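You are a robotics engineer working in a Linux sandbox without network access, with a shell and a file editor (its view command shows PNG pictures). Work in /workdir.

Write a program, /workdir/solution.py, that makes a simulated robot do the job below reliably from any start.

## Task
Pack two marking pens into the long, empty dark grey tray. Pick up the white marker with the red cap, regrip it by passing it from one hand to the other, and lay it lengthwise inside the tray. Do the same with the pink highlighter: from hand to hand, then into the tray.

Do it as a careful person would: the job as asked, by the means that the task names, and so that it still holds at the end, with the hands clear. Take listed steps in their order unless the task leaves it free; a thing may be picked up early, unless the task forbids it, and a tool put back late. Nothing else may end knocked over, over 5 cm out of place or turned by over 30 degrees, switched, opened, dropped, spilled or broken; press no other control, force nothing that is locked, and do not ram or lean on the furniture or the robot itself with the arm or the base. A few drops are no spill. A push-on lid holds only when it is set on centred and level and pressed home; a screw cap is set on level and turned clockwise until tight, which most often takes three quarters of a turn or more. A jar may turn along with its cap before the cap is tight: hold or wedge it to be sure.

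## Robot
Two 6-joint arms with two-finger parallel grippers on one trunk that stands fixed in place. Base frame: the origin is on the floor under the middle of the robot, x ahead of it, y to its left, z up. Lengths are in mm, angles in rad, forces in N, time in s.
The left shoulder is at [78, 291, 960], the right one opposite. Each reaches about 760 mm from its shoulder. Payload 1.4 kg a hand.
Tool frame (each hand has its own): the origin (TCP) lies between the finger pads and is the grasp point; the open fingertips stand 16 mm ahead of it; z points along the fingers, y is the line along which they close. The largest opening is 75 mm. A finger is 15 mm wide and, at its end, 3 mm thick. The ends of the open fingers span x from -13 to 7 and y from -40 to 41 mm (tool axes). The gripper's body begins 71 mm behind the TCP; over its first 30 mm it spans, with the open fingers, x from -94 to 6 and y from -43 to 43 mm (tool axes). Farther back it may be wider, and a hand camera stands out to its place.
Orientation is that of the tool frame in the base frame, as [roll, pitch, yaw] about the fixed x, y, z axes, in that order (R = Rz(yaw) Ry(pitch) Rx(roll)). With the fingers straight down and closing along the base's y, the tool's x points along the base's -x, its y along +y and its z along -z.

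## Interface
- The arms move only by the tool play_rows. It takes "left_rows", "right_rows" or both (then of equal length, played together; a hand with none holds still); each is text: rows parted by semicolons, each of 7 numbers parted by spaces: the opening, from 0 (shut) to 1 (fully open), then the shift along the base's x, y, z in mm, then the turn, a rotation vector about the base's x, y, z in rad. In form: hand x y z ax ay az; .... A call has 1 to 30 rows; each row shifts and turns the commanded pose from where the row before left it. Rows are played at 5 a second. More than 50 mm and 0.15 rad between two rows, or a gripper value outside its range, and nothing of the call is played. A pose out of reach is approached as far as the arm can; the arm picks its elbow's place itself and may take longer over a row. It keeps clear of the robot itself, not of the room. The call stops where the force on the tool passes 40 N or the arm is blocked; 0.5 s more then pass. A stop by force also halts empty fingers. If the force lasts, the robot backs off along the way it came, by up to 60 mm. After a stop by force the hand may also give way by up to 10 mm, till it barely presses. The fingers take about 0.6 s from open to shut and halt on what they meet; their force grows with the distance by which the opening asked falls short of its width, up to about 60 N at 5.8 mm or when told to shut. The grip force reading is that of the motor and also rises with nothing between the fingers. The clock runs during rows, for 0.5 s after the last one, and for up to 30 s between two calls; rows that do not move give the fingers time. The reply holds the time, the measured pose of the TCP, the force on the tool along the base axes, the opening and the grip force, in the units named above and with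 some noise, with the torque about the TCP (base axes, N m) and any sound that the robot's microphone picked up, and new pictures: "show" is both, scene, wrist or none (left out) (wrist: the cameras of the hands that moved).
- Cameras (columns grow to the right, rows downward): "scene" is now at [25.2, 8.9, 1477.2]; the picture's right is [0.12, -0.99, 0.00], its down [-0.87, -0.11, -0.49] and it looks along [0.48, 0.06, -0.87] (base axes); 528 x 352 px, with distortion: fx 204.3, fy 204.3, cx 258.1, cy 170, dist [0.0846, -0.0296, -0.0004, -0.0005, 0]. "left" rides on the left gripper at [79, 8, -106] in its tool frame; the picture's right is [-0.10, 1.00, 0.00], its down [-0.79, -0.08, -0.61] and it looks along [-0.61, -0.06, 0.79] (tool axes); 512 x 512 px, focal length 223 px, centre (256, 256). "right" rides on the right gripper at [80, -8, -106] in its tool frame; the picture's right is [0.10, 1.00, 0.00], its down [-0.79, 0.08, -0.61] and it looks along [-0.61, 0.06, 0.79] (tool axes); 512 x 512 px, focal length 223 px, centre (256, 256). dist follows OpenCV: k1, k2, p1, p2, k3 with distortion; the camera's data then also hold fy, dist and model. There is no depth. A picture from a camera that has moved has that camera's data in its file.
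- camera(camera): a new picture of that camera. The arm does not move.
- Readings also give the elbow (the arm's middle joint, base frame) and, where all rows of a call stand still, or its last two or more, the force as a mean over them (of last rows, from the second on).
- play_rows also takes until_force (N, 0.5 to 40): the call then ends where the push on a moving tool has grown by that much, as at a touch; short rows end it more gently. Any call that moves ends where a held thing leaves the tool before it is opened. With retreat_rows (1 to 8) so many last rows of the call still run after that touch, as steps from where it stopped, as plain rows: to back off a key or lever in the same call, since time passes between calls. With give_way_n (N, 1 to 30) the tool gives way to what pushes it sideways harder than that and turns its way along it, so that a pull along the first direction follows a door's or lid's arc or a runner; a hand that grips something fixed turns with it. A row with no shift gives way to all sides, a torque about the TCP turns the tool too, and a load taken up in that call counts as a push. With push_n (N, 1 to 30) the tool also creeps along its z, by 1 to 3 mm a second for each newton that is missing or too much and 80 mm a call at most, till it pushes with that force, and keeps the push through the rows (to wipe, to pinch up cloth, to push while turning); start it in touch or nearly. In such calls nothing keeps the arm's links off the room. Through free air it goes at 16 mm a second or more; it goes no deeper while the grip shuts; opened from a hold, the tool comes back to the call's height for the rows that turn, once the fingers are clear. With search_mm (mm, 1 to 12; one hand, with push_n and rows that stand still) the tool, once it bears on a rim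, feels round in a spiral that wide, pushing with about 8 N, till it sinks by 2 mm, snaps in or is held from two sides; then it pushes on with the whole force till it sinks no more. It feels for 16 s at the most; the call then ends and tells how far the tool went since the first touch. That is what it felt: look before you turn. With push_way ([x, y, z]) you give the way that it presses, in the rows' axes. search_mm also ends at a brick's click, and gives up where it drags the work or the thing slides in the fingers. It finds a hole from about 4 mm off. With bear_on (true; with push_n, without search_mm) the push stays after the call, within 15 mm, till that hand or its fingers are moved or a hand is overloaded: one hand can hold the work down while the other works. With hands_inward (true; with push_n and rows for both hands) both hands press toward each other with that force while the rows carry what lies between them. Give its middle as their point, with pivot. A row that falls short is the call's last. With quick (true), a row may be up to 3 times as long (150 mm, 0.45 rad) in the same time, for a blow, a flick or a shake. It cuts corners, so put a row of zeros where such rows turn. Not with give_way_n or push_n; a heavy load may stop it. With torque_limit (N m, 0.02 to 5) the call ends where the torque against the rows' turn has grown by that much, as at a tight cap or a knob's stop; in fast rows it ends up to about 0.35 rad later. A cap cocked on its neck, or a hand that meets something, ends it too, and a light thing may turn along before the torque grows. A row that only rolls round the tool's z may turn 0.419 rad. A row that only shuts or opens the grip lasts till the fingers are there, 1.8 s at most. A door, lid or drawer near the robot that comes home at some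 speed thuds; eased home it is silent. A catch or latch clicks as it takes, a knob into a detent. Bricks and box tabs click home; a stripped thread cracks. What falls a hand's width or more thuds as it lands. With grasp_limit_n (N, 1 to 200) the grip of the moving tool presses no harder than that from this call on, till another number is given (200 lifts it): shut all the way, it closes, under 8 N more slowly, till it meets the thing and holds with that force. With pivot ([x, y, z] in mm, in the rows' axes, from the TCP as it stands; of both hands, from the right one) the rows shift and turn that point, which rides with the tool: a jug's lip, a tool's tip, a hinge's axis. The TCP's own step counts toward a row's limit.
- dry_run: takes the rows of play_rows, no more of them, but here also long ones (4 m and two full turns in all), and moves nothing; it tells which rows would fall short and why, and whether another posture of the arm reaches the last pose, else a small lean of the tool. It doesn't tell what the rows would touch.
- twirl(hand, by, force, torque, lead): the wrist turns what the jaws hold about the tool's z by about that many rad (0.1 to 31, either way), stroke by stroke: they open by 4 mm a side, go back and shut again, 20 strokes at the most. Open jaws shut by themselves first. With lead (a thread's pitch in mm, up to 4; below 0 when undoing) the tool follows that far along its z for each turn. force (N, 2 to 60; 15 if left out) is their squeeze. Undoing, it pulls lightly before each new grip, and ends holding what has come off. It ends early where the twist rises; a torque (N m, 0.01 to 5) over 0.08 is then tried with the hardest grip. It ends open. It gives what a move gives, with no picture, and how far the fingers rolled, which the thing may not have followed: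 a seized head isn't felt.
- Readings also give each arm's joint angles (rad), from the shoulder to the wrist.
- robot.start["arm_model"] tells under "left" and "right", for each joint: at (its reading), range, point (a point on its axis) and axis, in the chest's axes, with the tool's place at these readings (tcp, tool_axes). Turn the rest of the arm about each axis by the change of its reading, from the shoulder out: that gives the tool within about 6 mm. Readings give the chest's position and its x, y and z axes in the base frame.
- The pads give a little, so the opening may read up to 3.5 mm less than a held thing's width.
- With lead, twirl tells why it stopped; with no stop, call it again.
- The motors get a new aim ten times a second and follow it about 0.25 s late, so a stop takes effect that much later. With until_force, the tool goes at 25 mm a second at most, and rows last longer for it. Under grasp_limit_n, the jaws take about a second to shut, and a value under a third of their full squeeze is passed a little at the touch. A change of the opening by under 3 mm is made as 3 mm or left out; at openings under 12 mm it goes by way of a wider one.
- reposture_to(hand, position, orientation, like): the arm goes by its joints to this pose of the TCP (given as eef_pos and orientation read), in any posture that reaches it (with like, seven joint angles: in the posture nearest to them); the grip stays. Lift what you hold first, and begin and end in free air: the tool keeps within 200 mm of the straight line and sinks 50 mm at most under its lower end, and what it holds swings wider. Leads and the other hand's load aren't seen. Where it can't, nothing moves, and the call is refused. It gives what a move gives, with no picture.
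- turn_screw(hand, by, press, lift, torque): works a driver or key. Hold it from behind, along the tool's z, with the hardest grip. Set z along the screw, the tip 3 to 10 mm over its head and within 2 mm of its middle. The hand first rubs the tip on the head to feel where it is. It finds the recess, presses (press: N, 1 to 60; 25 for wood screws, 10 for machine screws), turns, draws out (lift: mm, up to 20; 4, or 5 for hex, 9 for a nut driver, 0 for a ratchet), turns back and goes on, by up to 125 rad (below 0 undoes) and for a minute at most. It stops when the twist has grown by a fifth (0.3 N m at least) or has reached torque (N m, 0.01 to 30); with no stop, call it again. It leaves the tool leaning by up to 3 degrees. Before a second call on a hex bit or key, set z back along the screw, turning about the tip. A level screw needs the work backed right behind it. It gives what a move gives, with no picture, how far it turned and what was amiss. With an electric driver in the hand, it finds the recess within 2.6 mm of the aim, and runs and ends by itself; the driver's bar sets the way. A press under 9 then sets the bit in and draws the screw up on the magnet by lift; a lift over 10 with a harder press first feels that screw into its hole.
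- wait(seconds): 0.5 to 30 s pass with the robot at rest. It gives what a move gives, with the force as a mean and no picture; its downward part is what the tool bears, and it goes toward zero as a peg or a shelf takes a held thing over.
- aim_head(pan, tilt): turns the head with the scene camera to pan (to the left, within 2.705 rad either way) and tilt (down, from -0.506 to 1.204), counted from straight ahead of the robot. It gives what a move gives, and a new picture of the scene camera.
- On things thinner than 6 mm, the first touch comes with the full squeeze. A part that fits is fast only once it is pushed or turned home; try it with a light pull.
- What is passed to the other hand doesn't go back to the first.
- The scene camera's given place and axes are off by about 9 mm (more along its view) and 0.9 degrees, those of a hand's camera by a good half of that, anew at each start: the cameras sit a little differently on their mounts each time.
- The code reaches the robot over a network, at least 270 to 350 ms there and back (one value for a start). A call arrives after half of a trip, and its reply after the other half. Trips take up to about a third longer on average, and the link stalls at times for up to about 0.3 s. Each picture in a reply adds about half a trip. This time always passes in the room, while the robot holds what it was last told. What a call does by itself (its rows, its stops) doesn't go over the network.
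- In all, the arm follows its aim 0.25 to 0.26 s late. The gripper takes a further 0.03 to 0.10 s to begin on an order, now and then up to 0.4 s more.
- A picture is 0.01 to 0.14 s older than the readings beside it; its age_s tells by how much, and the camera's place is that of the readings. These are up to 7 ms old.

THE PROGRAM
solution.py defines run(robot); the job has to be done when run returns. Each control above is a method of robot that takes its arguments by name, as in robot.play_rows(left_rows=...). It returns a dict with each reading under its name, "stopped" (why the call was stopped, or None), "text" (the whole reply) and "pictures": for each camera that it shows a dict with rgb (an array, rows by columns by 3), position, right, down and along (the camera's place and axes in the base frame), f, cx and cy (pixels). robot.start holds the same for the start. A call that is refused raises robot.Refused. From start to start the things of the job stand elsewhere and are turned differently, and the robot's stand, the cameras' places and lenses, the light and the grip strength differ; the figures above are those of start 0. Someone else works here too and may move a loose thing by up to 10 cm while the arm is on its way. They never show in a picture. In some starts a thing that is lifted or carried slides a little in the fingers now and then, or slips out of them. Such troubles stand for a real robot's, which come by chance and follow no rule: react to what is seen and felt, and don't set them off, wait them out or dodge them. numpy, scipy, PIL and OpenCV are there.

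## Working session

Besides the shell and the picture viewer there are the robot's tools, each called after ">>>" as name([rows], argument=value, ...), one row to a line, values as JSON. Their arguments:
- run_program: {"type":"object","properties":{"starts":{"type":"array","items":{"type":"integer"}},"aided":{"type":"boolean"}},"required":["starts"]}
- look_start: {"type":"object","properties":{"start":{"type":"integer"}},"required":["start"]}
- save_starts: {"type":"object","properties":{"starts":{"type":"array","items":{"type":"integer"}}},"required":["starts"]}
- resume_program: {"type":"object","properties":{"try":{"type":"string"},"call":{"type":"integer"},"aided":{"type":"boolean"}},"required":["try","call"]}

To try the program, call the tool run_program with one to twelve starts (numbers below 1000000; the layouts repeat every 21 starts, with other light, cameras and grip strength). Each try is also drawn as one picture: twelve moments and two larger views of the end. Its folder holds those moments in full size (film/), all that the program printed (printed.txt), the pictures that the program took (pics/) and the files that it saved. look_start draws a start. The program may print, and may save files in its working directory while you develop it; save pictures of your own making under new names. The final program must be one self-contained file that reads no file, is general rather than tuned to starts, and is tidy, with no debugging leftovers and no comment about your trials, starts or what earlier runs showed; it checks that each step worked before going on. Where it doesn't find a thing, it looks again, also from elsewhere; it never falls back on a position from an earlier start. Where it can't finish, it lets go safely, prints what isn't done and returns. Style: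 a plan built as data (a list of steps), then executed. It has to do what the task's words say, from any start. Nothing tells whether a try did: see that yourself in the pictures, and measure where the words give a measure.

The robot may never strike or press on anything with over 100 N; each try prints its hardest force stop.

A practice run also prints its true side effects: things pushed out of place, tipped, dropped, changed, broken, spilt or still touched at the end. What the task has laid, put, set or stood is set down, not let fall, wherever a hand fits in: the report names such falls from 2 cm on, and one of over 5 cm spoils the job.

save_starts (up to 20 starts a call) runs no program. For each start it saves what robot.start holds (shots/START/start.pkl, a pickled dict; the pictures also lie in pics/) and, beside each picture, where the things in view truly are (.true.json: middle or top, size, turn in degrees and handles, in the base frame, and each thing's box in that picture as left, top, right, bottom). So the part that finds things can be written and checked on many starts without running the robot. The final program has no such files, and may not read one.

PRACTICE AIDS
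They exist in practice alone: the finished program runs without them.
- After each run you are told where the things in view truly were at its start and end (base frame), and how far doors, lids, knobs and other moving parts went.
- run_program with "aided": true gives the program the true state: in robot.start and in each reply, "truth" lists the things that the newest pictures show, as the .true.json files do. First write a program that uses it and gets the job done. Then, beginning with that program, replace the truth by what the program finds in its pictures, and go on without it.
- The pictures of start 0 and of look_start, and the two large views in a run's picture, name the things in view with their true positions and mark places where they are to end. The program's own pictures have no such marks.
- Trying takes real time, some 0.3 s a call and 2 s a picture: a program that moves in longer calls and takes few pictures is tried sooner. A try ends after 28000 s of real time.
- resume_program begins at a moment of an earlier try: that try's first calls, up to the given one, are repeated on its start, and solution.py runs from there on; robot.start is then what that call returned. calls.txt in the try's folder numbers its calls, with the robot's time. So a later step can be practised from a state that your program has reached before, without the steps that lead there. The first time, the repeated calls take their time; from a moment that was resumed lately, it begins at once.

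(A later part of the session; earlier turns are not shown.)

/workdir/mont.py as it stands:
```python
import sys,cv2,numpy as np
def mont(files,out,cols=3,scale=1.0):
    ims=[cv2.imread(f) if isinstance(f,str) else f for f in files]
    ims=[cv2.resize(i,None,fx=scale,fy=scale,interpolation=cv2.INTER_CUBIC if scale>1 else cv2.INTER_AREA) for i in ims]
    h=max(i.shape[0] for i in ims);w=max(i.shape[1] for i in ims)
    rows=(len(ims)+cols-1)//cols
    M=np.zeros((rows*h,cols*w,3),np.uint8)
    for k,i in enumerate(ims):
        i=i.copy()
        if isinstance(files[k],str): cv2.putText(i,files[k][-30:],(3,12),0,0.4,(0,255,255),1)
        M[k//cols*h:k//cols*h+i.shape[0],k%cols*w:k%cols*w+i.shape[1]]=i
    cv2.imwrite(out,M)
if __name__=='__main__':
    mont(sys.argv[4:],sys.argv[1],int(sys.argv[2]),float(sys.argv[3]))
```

View /workdir/v/a.png

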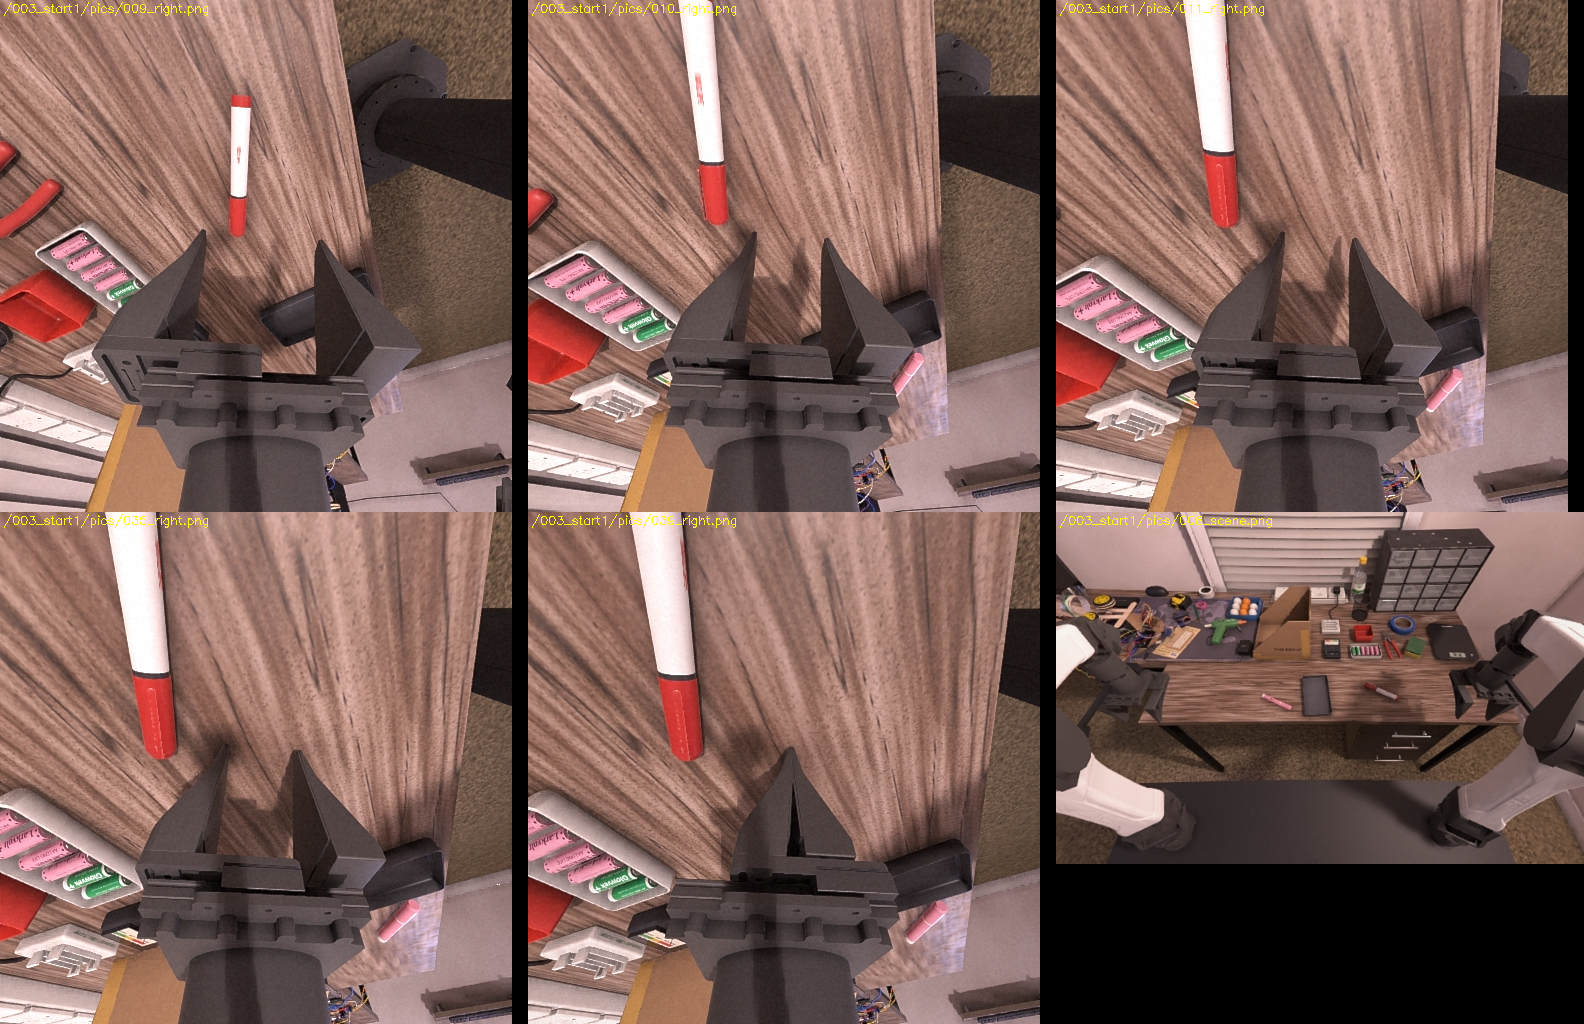

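View /workdir/v/b.png

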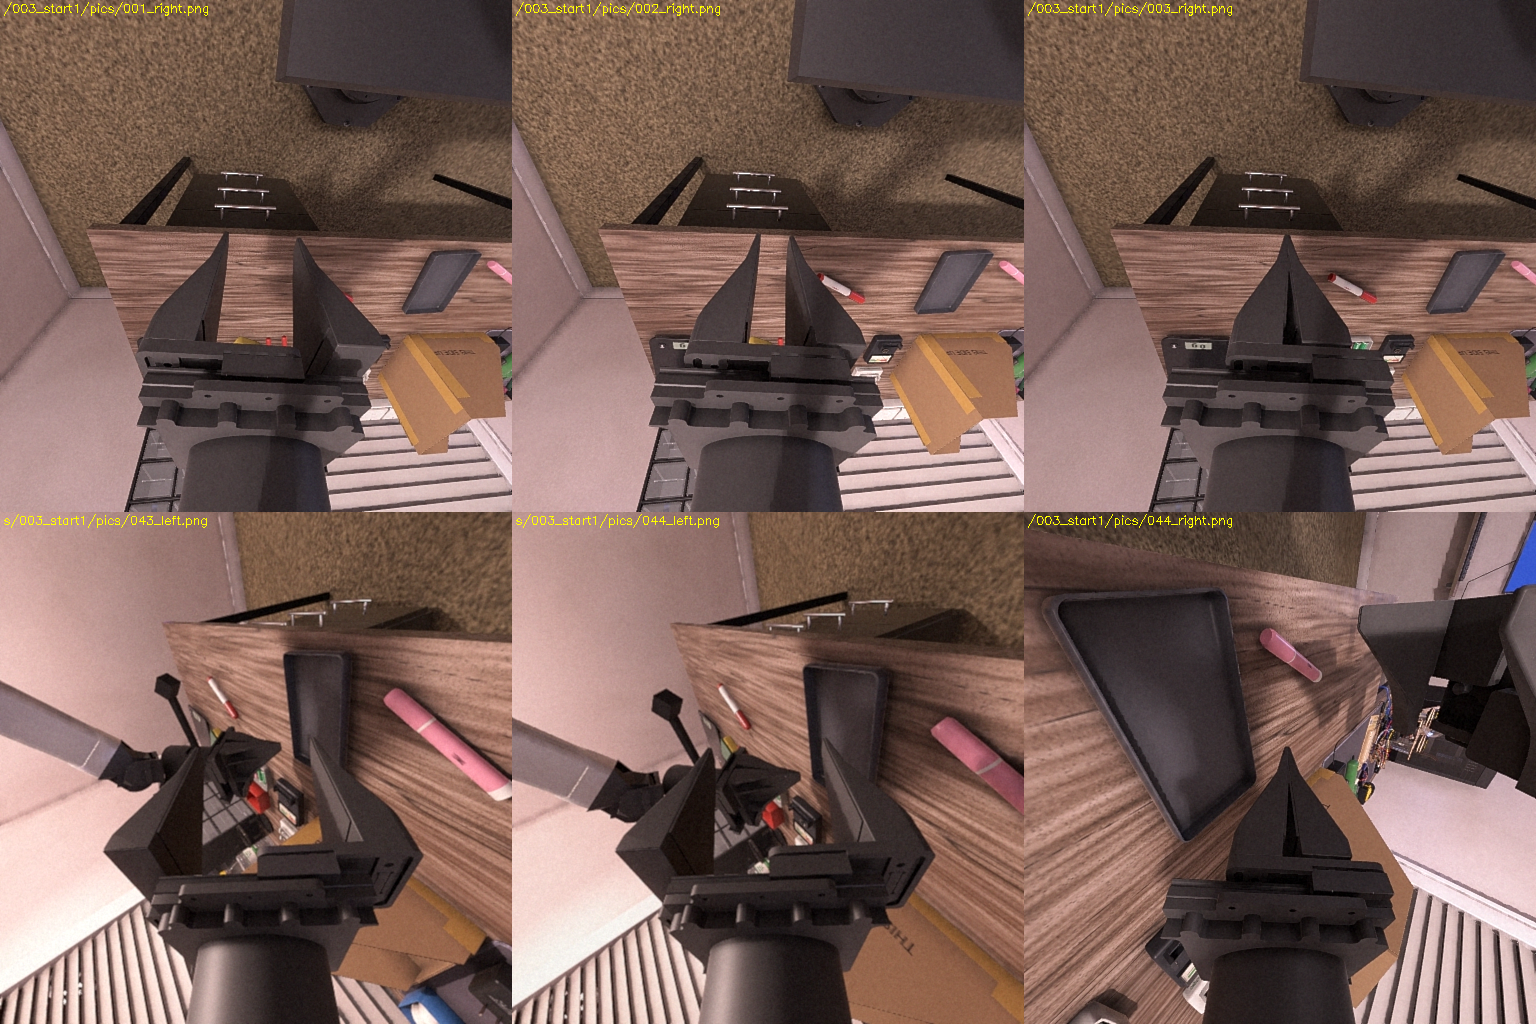

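```bash
cd /workdir; cat > zoom.py <<'E'
import cv2,numpy as np,sys
def zoom(f,x0,y0,x1,y1,s=4,gam=1.0,grid=20):
    im=cv2.imread(f) if isinstance(f,str) else f
    im=(255*(im/255.)**gam).astype(np.uint8)
    z=cv2.resize(im[y0:y1,x0:x1],None,fx=s,fy=s,interpolation=cv2.INTER_CUBIC)
    if grid:
      for x in range((x0+grid-1)//grid*grid,x1,grid):
        cv2.putText(z,str(x),(int((x-x0+.5)*s)-12,10),0,0.35,(0,255,0),1)
        for y in range((y0+grid-1)//grid*grid,y1,grid):
            cv2.circle(z,(int((x-x0+.5)*s),int((y-y0+.5)*s)),1,(0,255,0),-1)
            cv2.putText(z,str(y),(0,int((y-y0+.5)*s)+4),0,0.35,(0,255,0),1)
    return z
E
python3 -c "
from zoom import *
P='runs/003_start1/pics/'
cv2.imwrite('v/a.png',np.vstack([zoom(P+'009_right.png',80,220,440,400,4,0.6),zoom(P+'039_right.png',80,220,440,400,4,0.6)]))"
```

```text
(no output)
```

View /workdir/v/a.png

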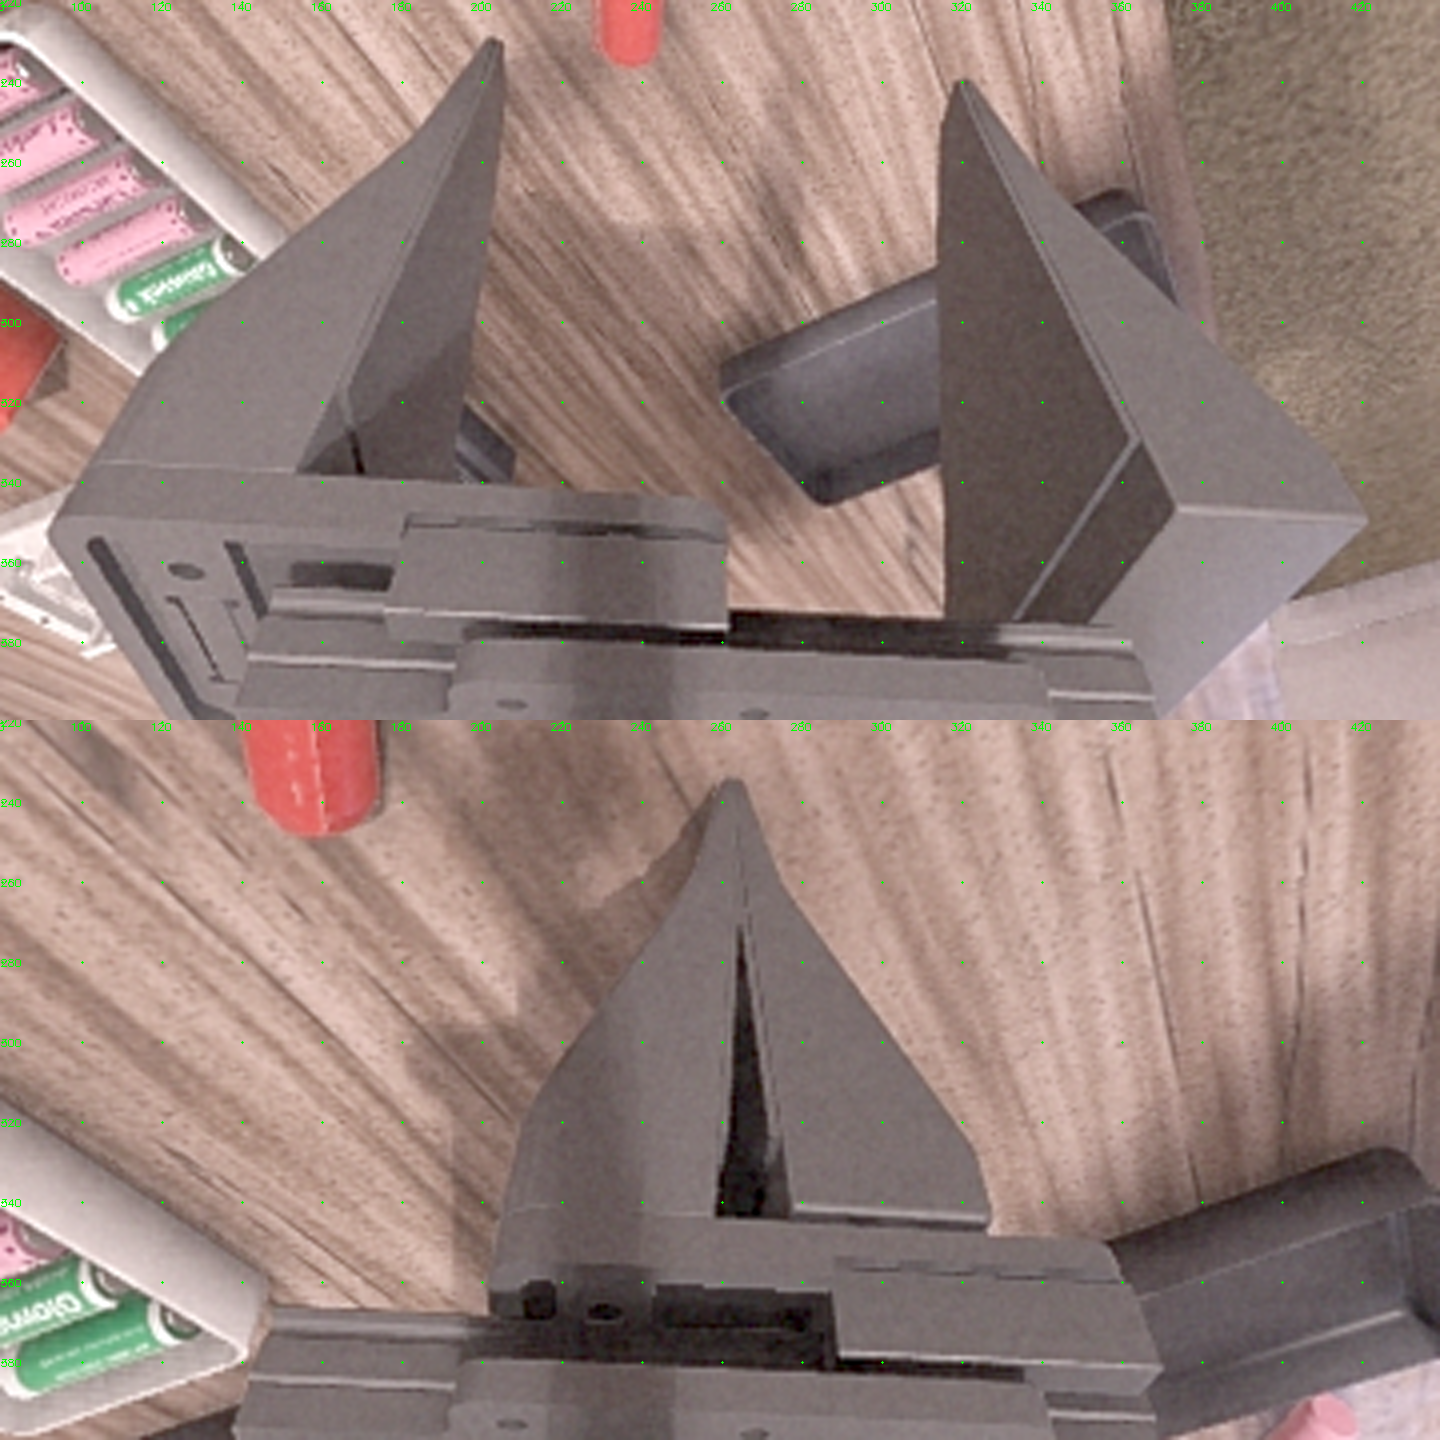

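```bash
cd /workdir; cat > t2.py <<'E'
from kin import *
f=223.4
al=np.array([-0.6094,0.060,0.7905]);rt=np.array([0.098,0.995,0]);al/=np.linalg.norm(al);rt-=al*(rt@al);rt/=np.linalg.norm(rt);dn=np.cross(al,rt);print(dn)
C=np.array([79.5,-7.9,-106.5])
def ray(p): return rt*(p[0]-255.5)/f+dn*(p[1]-255.5)/f+al
def tri(a,b,s):
    A=np.c_[ray(a),-ray(b)];t,res,_,_=np.linalg.lstsq(A,np.array([0,s*37.5,0]),rcond=None)
    return C+t[0]*ray(a),np.sqrt(res)
for a,b in [((320.3,239.3),(263.8,234.2)),((338,263),(274.5,259)),((411.5,334.5),(323,328)),((421,349.5),(327.5,345)),((374,346.5),(278,341))]: print(tri(a,b,1))
for a,b in [((203.2,229),(261.3,233.8)),((185,254),(252.5,258)),((118,311.5),(211,319)),((92,350),(202,360)),((153.5,337),(258.5,343))]: print(tri(a,b,-1))
for p in [(319,239.5),(315,251),(314.5,285),(315,335),(315.8,372),(362,327),(333,374)]:
    r=ray(p);print(p,C+r*(37.5-C[1]-2.)/r[1])
for p in [(204.5,229),(205.5,240),(201,280),(193,338),(165,319)]:
    r=ray(p);print(p,C+r*(-37.5-C[1]-2.)/r[1])
E
python3 t2.py; python3 -c "
from zoom import *
P='runs/003_start1/pics/'
cv2.imwrite('v/a.png',np.hstack([zoom(P+'044_right.png',320,60,512,300,4,0.5),zoom(P+'044_left.png',120,140,312,380,4,0.5)]))"
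```

```text
[-0.787  0.077 -0.612]
(array([ 2.403, 42.577, 16.359]), array([0.239]))
(array([ 1.102, 48.332, -5.833]), array([0.531]))
(array([  3.714,  64.475, -53.398]), array([0.492]))
(array([  3.65 ,  64.627, -59.927]), array([0.227]))
(array([  3.721,  45.568, -59.794]), array([0.075]))
(array([  2.259, -34.003,  17.185]), array([0.046]))
(array([  0.911, -39.402,  -8.165]), array([0.666]))
(array([  1.052, -56.137, -48.858]), array([0.744]))
(array([  2.085, -56.425, -65.921]), array([1.422]))
(array([  4.837, -36.942, -61.511]), array([0.099]))
(319, 239.5) [11.924 35.5    0.854]
(315, 251) [ 3.366 35.5    1.215]
(314.5, 285) [-10.078  35.5   -14.024]
(315, 335) [-26.751  35.5   -36.024]
(315.8, 372) [-37.313  35.5   -51.084]
(362, 327) [ 16.288  35.5   -60.358]
(333, 374) [-17.03   35.5   -61.216]
(204.5, 229) [-16.976 -39.5    48.15 ]
(205.5, 240) [-28.922 -39.5    50.09 ]
(201, 280) [-50.982 -39.5    24.663]
(193, 338) [-74.904 -39.5   -12.532]
(165, 319) [ -6.385 -39.5   -45.835]
```

View /workdir/v/a.png

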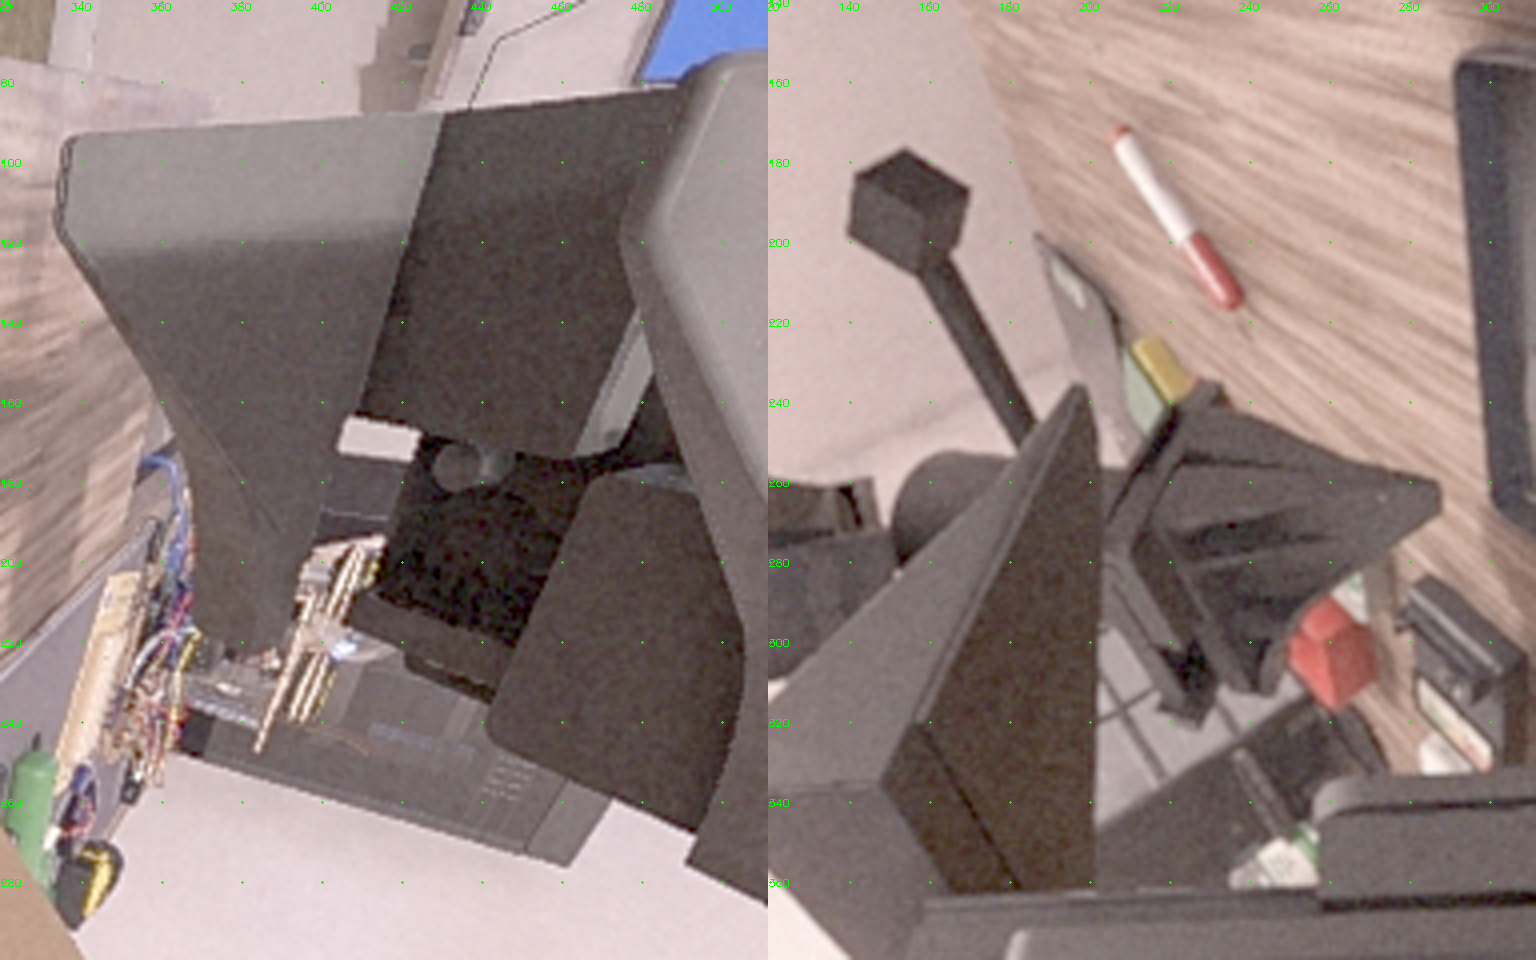

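```bash
cd /workdir; sed -i 's/37.5-C\[1\]-2\.)/37.5-C[1]+4.3)/' t2.py; python3 t2.py | tail -12
```

```text
(319, 239.5) [ 2.115 41.8   16.438]
(315, 251) [-7.685 41.8   16.851]
(314.5, 285) [-23.081  41.8    -0.6  ]
(315, 335) [-42.175  41.8   -25.794]
(315.8, 372) [-54.269  41.8   -43.04 ]
(362, 327) [  7.112  41.8   -53.66 ]
(333, 374) [-31.042  41.8   -54.642]
(204.5, 229) [  2.258 -33.2    17.318]
(205.5, 240) [ -7.306 -33.2    18.871]
(201, 280) [-24.968 -33.2    -1.486]
(193, 338) [-44.121 -33.2   -31.267]
(165, 319) [ 10.738 -33.2   -57.93 ]
```

>>> save_starts(starts=[20,21,22,23,24,25,26,27,28,29,30,31,32,33,34,35,36,37,38,39])

```text
shots/20: start.pkl, pics/000_scene.true.json, pics/000_right.true.json, pics/000_left.true.json
shots/21: start.pkl, pics/000_scene.true.json, pics/000_right.true.json, pics/000_left.true.json
shots/22: start.pkl, pics/000_scene.true.json, pics/000_right.true.json, pics/000_left.true.json
shots/23: start.pkl, pics/000_scene.true.json, pics/000_right.true.json, pics/000_left.true.json
shots/24: start.pkl, pics/000_scene.true.json, pics/000_right.true.json, pics/000_left.true.json
shots/25: start.pkl, pics/000_scene.true.json, pics/000_right.true.json, pics/000_left.true.json
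shots/26: start.pkl, pics/000_scene.true.json, pics/000_right.true.json, pics/000_left.true.json
shots/27: start.pkl, pics/000_scene.true.json, pics/000_right.true.json, pics/000_left.true.json
shots/28: start.pkl, pics/000_scene.true.json, pics/000_right.true.json, pics/000_left.true.json
shots/29: start.pkl, pics/000_scene.true.json, pics/000_right.true.json, pics/000_left.true.json
shots/30: start.pkl, pics/000_scene.true.json, pics/000_right.true.json, pics/000_left.true.json
shots/31: start.pkl, pics/000_scene.true.json, pics/000_right.true.json, pics/000_left.true.json
shots/32: start.pkl, pics/000_scene.true.json, pics/000_right.true.json, pics/000_left.true.json
shots/33: start.pkl, pics/000_scene.true.json, pics/000_right.true.json, pics/000_left.true.json
shots/34: start.pkl, pics/000_scene.true.json, pics/000_right.true.json, pics/000_left.true.json
shots/35: start.pkl, pics/000_scene.true.json, pics/000_right.true.json, pics/000_left.true.json
shots/36: start.pkl, pics/000_scene.true.json, pics/000_right.true.json, pics/000_left.true.json
shots/37: start.pkl, pics/000_scene.true.json, pics/000_right.true.json, pics/000_left.true.json
shots/38: start.pkl, pics/000_scene.true.json, pics/000_right.true.json, pics/000_left.true.json
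shots/39: start.pkl, pics/000_scene.true.json, pics/000_right.true.json, pics/000_left.true.json
```

```bash
cd /workdir; cat > t3.py <<'E'
from kin import *
import cv2,time
f=223.4
OUT=np.array([(-43,0,-28),(-24,0,-1),(-7.5,0,17),(2.3,0,16.7),(2.3,1.5,16.7),(1,6.3,-7),(2.4,22.8,-51)])
def outline(gap):
    P=[];T=[]
    for s in (1,-1):
        o=(OUT+[0,gap/2,0])*[1,s,1]
        for a,b,n in zip(o[:-1],o[1:],[8,10,6,3,14,14]):
            for t in (np.arange(n)+.5)/n: P.append(a+(b-a)*t);T.append(s*(b-a)/np.linalg.norm(b-a))
    return np.array(P),np.array(T)
def samp(im,uv):
    sh=uv.shape[:-1];uv=uv.reshape(-1,sh[-1],2).astype(np.float32)
    return cv2.remap(im,uv,None,cv2.INTER_LINEAR,borderMode=cv2.BORDER_REPLICATE).reshape(*sh,*im.shape[2:])
def calib(rgb,C,A,gap):
    P,T=outline(gap)
    def proj(P,C):
        q=(P[None]-C[:,None])@A;return q[...,:2]/q[...,2:]*f+255.5
    uv=proj(P,C[None]);t=proj(P+T*.1,C[None])-uv;t/=np.linalg.norm(t,axis=-1,keepdims=True);n=np.stack([t[...,1],-t[...,0]],-1)
    g=np.log(rgb[...,0].astype(np.float32)+25)
    best=C
    for span,k,w in [((14,14,28),15,3.5),((2.4,2.4,6),9,2.),((.6,.6,1.6),9,1.2)]:
        G=np.stack(np.meshgrid(*[np.linspace(-s,s,k) for s in span]),-1).reshape(-1,3)@A.T+best
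        uv=proj(P,G);gb=cv2.GaussianBlur(g,(0,0),w/2)
        sc=np.tanh((samp(gb,uv+n*w)-samp(gb,uv-n*w))/0.6).mean(1)
        best=G[sc.argmax()]
    return best,sc.max(),uv[sc.argmax()]
if __name__=='__main__':
  res=[];ims=[]
  for s in range(40):
    d=pickle.load(open(f'shots/{s}/start.pkl','rb'))
    for h in ['left','right']:
        Rm=Rot.from_euler('xyz',d[h+'_orientation']).as_matrix();c=d['pictures'][h]
        C=Rm.T@(c['position']-d[h+'_eef_pos']);A=Rm.T@np.c_[c['right'],c['down'],c['along']]
        b,sc,uv=calib(c['rgb'],C,A,75)
        print(s,h,(b-C).round(1),((b-C)@A).round(1),round(sc,2));res.append(b-C)
        im=cv2.resize(c['rgb'][180:380,60:460,::-1],None,fx=1,fy=1)
        for p in uv: im[int(round(p[1]-180))%200,int(round(p[0]-60))%400]=(0,255,0)
        ims.append((sc,im))
  print(np.mean(res,0),np.std(res,0))
  from mont import mont
  ims.sort(key=lambda x:x[0])
  mont([i[1] for i in ims[:12]],'v/a.png',3,1.3)
E
python3 t3.py | tail -32
```

```text
24 right [-0.8 -2.4 -2.8] [-2.4  2.2 -1.9] 0.49
25 left [-18.2  -2.5   3.1] [-0.8 12.6 13.7] 0.65
25 right [ 4.8 -0.3 -6.9] [ 0.1  0.4 -8.4] 0.64
26 left [-5.4 -3.5 -0.4] [-3.   4.8  3.2] 0.66
26 right [-9.1 -3.1 -0.2] [-4.   7.   5.2] 0.49
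27 left [-9.2 -6.5 11.7] [-5.5  0.6 15.2] 0.52
27 right [-15.1  -7.8   6.9] [-9.2  7.1 14.2] 0.55
28 left [-1.6 -0.8  1.9] [-0.6  0.2  2.5] 0.66
28 right [-9.4 -1.1 21.2] [-2.  -5.6 22.4] 0.24
29 left [-9.8 -3.6 12.3] [-2.6  0.4 15.9] 0.44
29 right [-8.2  3.4  3.5] [2.6 4.6 8. ] 0.56
30 left [-8.3  2.3  4.8] [3.1 3.4 8.7] 0.67
30 right [-11.8  -1.8   8.3] [-3.   4.1 13.7] 0.54
31 left [ 3.6 -1.  -3.4] [-1.4 -0.6 -4.8] 0.67
31 right [-6.4  6.2  4.2] [5.5 2.9 7.6] 0.63
32 left [-4.2 -0.6  3.9] [-0.1  0.9  5.7] 0.63
32 right [-2.3 -1.3 -7.2] [-1.6  6.1 -4.4] 0.59
33 left [-6.2 -4.   4.8] [-3.4  2.3  7.8] 0.52
33 right [-3.2  2.8 10.1] [ 2.5 -3.4 10.1] 0.62
34 left [ 5.5  0.7 -1.8] [ 0.2 -3.2 -4.8] 0.63
34 right [ 15.6   5.  -23.9] [  6.4   2.8 -28.1] 0.42
35 left [2.6 4.1 2.4] [ 3.9 -3.9  0.1] 0.49
35 right [-14.9  -1.9   2.8] [-3.4  9.8 11.2] 0.55
36 left [-2.5 -3.5  4.2] [-3.2 -0.3  5. ] 0.61
36 right [ 4.9 -3.5 20.3] [ -3.1 -16.6  12.8] 0.24
37 left [ 0.   1.1 -0.4] [ 1.1  0.1 -0.4] 0.68
37 right [-8.3 -2.   6.5] [-2.8  2.4 10.1] 0.66
38 left [-11.8  -1.5   3.1] [-0.3  7.5  9.7] 0.63
38 right [ 4.3 -6.5 -3.1] [-6.  -2.  -5.5] 0.59
39 left [-10.   -3.1   0.2] [-2.2  8.   6.4] 0.68
39 right [-9.2 -2.4  8.7] [-3.3  1.7 12.3] 0.64
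[-4.212 -0.769  1.861] [5.492 3.327 6.588]
```

View /workdir/v/a.png

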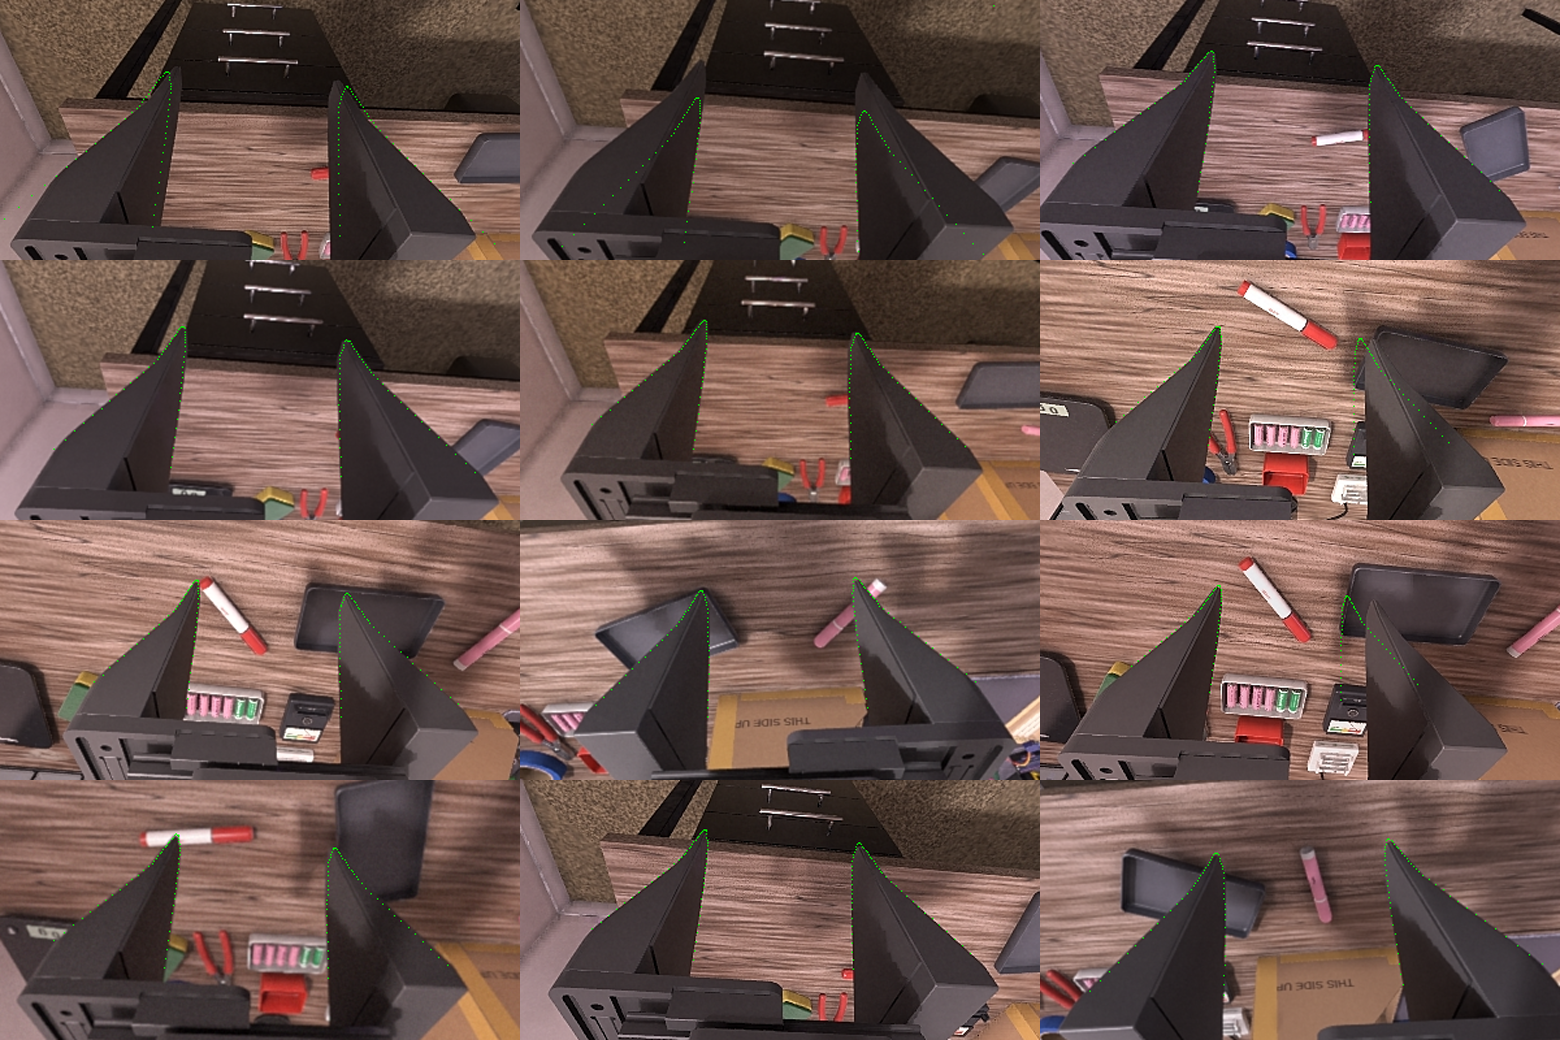

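```bash
cd /workdir; cat > t4.py <<'E'
import json,pickle,numpy as np,cv2
from mont import mont
for cams,out,R,S in [(['scene'],'v/a.png',26,2.4),(['left','right'],'v/b.png',50,1.25)]:
  ims=[]
  for name in ['marker pen','highlighter','craft stick tray']:
    n=0
    for s in range(40):
        d=pickle.load(open(f'shots/{s}/start.pkl','rb'))
        for c in cams:
            for t in json.load(open(f'shots/{s}/pics/000_{c}.true.json'))['things']:
                if t['name']==name and 'box' in t and n<36:
                    b=t['box'];x=(b[0]+b[2])//2;y=(b[1]+b[3])//2
                    if max(b[2]-b[0],b[3]-b[1])<R*.7: continue
                    im=cv2.copyMakeBorder(d['pictures'][c]['rgb'][...,::-1],R,R,R,R,0)[y:y+2*R,x:x+2*R]
                    ims.append(im);n+=1
  mont(ims,out,12,S)
E
python3 t4.py; python3 - <<'E'
import json
for s in list(range(20,40)):
    th={}
    for c in ['scene','left','right']:
        for t in json.load(open(f'/workdir/shots/{s}/pics/000_{c}.true.json'))['things']:
            th[t['name']]=t
    print(s,' | '.join(f"{k[:6]} {t.get('centre')} {t.get('size')} {t.get('yaw')}" for k,t in sorted(th.items()) if k[:3] in('cra','hig','mar')))
E
```

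```text
20 craft  [523.0, -46.0, 759.0] [175.0, 100.0, 18.0] 37.0 | highli [569.0, 187.0, 758.0] [122.0, 17.0, 17.0] 168.0 | marker [513.0, -327.0, 759.0] [135.0, 20.0, 18.0] 105.0
21 craft  [553.0, 31.0, 759.0] [175.0, 100.0, 18.0] -31.0 | highli [600.0, 225.0, 758.0] [122.0, 17.0, 17.0] 20.0 | marker [588.0, -122.0, 759.0] [135.0, 20.0, 18.0] 41.0
22 craft  [486.0, -15.0, 759.0] [175.0, 100.0, 18.0] 4.0 | highli [455.0, 134.0, 758.0] [122.0, 17.0, 17.0] -117.0 | marker [504.0, -264.0, 759.0] [135.0, 20.0, 18.0] 61.0
23 craft  [523.0, 26.0, 759.0] [175.0, 100.0, 18.0] 90.0 | highli [484.0, 275.0, 758.0] [122.0, 17.0, 17.0] 101.0 | marker [459.0, -160.0, 759.0] [135.0, 20.0, 18.0] -94.0
24 craft  [450.0, -142.0, 759.0] [175.0, 100.0, 18.0] 16.0 | highli [541.0, 163.0, 758.0] [122.0, 17.0, 17.0] -72.0 | marker [450.0, -366.0, 759.0] [135.0, 20.0, 18.0] 97.0
25 craft  [501.0, 36.0, 759.0] [175.0, 100.0, 18.0] -88.0 | highli [464.0, 226.0, 758.0] [122.0, 17.0, 17.0] 11.0 | marker [444.0, -241.0, 759.0] [135.0, 20.0, 18.0] -6.0
26 craft  [474.0, -13.0, 759.0] [175.0, 100.0, 18.0] 11.0 | highli [585.0, 195.0, 758.0] [122.0, 17.0, 17.0] -5.0 | marker [598.0, -241.0, 759.0] [135.0, 20.0, 18.0] -87.0
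27 craft  [483.0, -34.0, 759.0] [175.0, 100.0, 18.0] -72.0 | highli [466.0, 213.0, 758.0] [122.0, 17.0, 17.0] -40.0 | marker [487.0, -346.0, 759.0] [135.0, 20.0, 18.0] 148.0
28 craft  [491.0, -31.0, 759.0] [175.0, 100.0, 18.0] -87.0 | highli [615.0, 116.0, 758.0] [122.0, 17.0, 17.0] -100.0 | marker [527.0, -291.0, 759.0] [135.0, 20.0, 18.0] -79.0
29 craft  [478.0, -4.0, 759.0] [175.0, 100.0, 18.0] -115.0 | highli [477.0, 162.0, 758.0] [122.0, 17.0, 17.0] 11.0 | marker [519.0, -321.0, 759.0] [135.0, 20.0, 18.0] -60.0
30 craft  [545.0, 28.0, 759.0] [175.0, 100.0, 18.0] 159.0 | highli [587.0, 219.0, 758.0] [122.0, 17.0, 17.0] -178.0 | marker [525.0, -185.0, 759.0] [135.0, 20.0, 18.0] -64.0
31 craft  [527.0, -11.0, 759.0] [175.0, 100.0, 18.0] 69.0 | highli [511.0, 326.0, 758.0] [122.0, 17.0, 17.0] 141.0 | marker [428.0, -199.0, 759.0] [135.0, 20.0, 18.0] -108.0
32 craft  [541.0, 52.0, 759.0] [175.0, 100.0, 18.0] 76.0 | highli [545.0, 310.0, 758.0] [122.0, 17.0, 17.0] -5.0 | marker [505.0, -106.0, 759.0] [135.0, 20.0, 18.0] 147.0
33 craft  [540.0, -57.0, 759.0] [175.0, 100.0, 18.0] 84.0 | highli [566.0, 155.0, 758.0] [122.0, 17.0, 17.0] -169.0 | marker [452.0, -258.0, 759.0] [135.0, 20.0, 18.0] -43.0
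34 craft  [466.0, -54.0, 759.0] [175.0, 100.0, 18.0] 92.0 | highli [466.0, 133.0, 758.0] [122.0, 17.0, 17.0] 160.0 | marker [485.0, -226.0, 759.0] [135.0, 20.0, 18.0] 41.0
35 craft  [508.0, 1.0, 759.0] [175.0, 100.0, 18.0] 79.0 | highli [432.0, 261.0, 758.0] [122.0, 17.0, 17.0] -15.0 | marker [614.0, -196.0, 759.0] [135.0, 20.0, 18.0] -71.0
36 craft  [581.0, -50.0, 759.0] [175.0, 100.0, 18.0] 172.0 | highli [495.0, 76.0, 758.0] [122.0, 17.0, 17.0] -42.0 | marker [565.0, -249.0, 759.0] [135.0, 20.0, 18.0] -113.0
37 craft  [514.0, -34.0, 759.0] [175.0, 100.0, 18.0] 82.0 | highli [581.0, 191.0, 758.0] [122.0, 17.0, 17.0] -157.0 | marker [576.0, -203.0, 759.0] [135.0, 20.0, 18.0] 134.0
38 craft  [503.0, -5.0, 759.0] [175.0, 100.0, 18.0] -99.0 | highli [585.0, 193.0, 758.0] [122.0, 17.0, 17.0] -84.0 | marker [440.0, -194.0, 759.0] [135.0, 20.0, 18.0] 60.0
39 craft  [511.0, -51.0, 759.0] [175.0, 100.0, 18.0] 85.0 | highli [479.0, 226.0, 758.0] [122.0, 17.0, 17.0] -11.0 | marker [564.0, -260.0, 759.0] [135.0, 20.0, 18.0] -99.0
```

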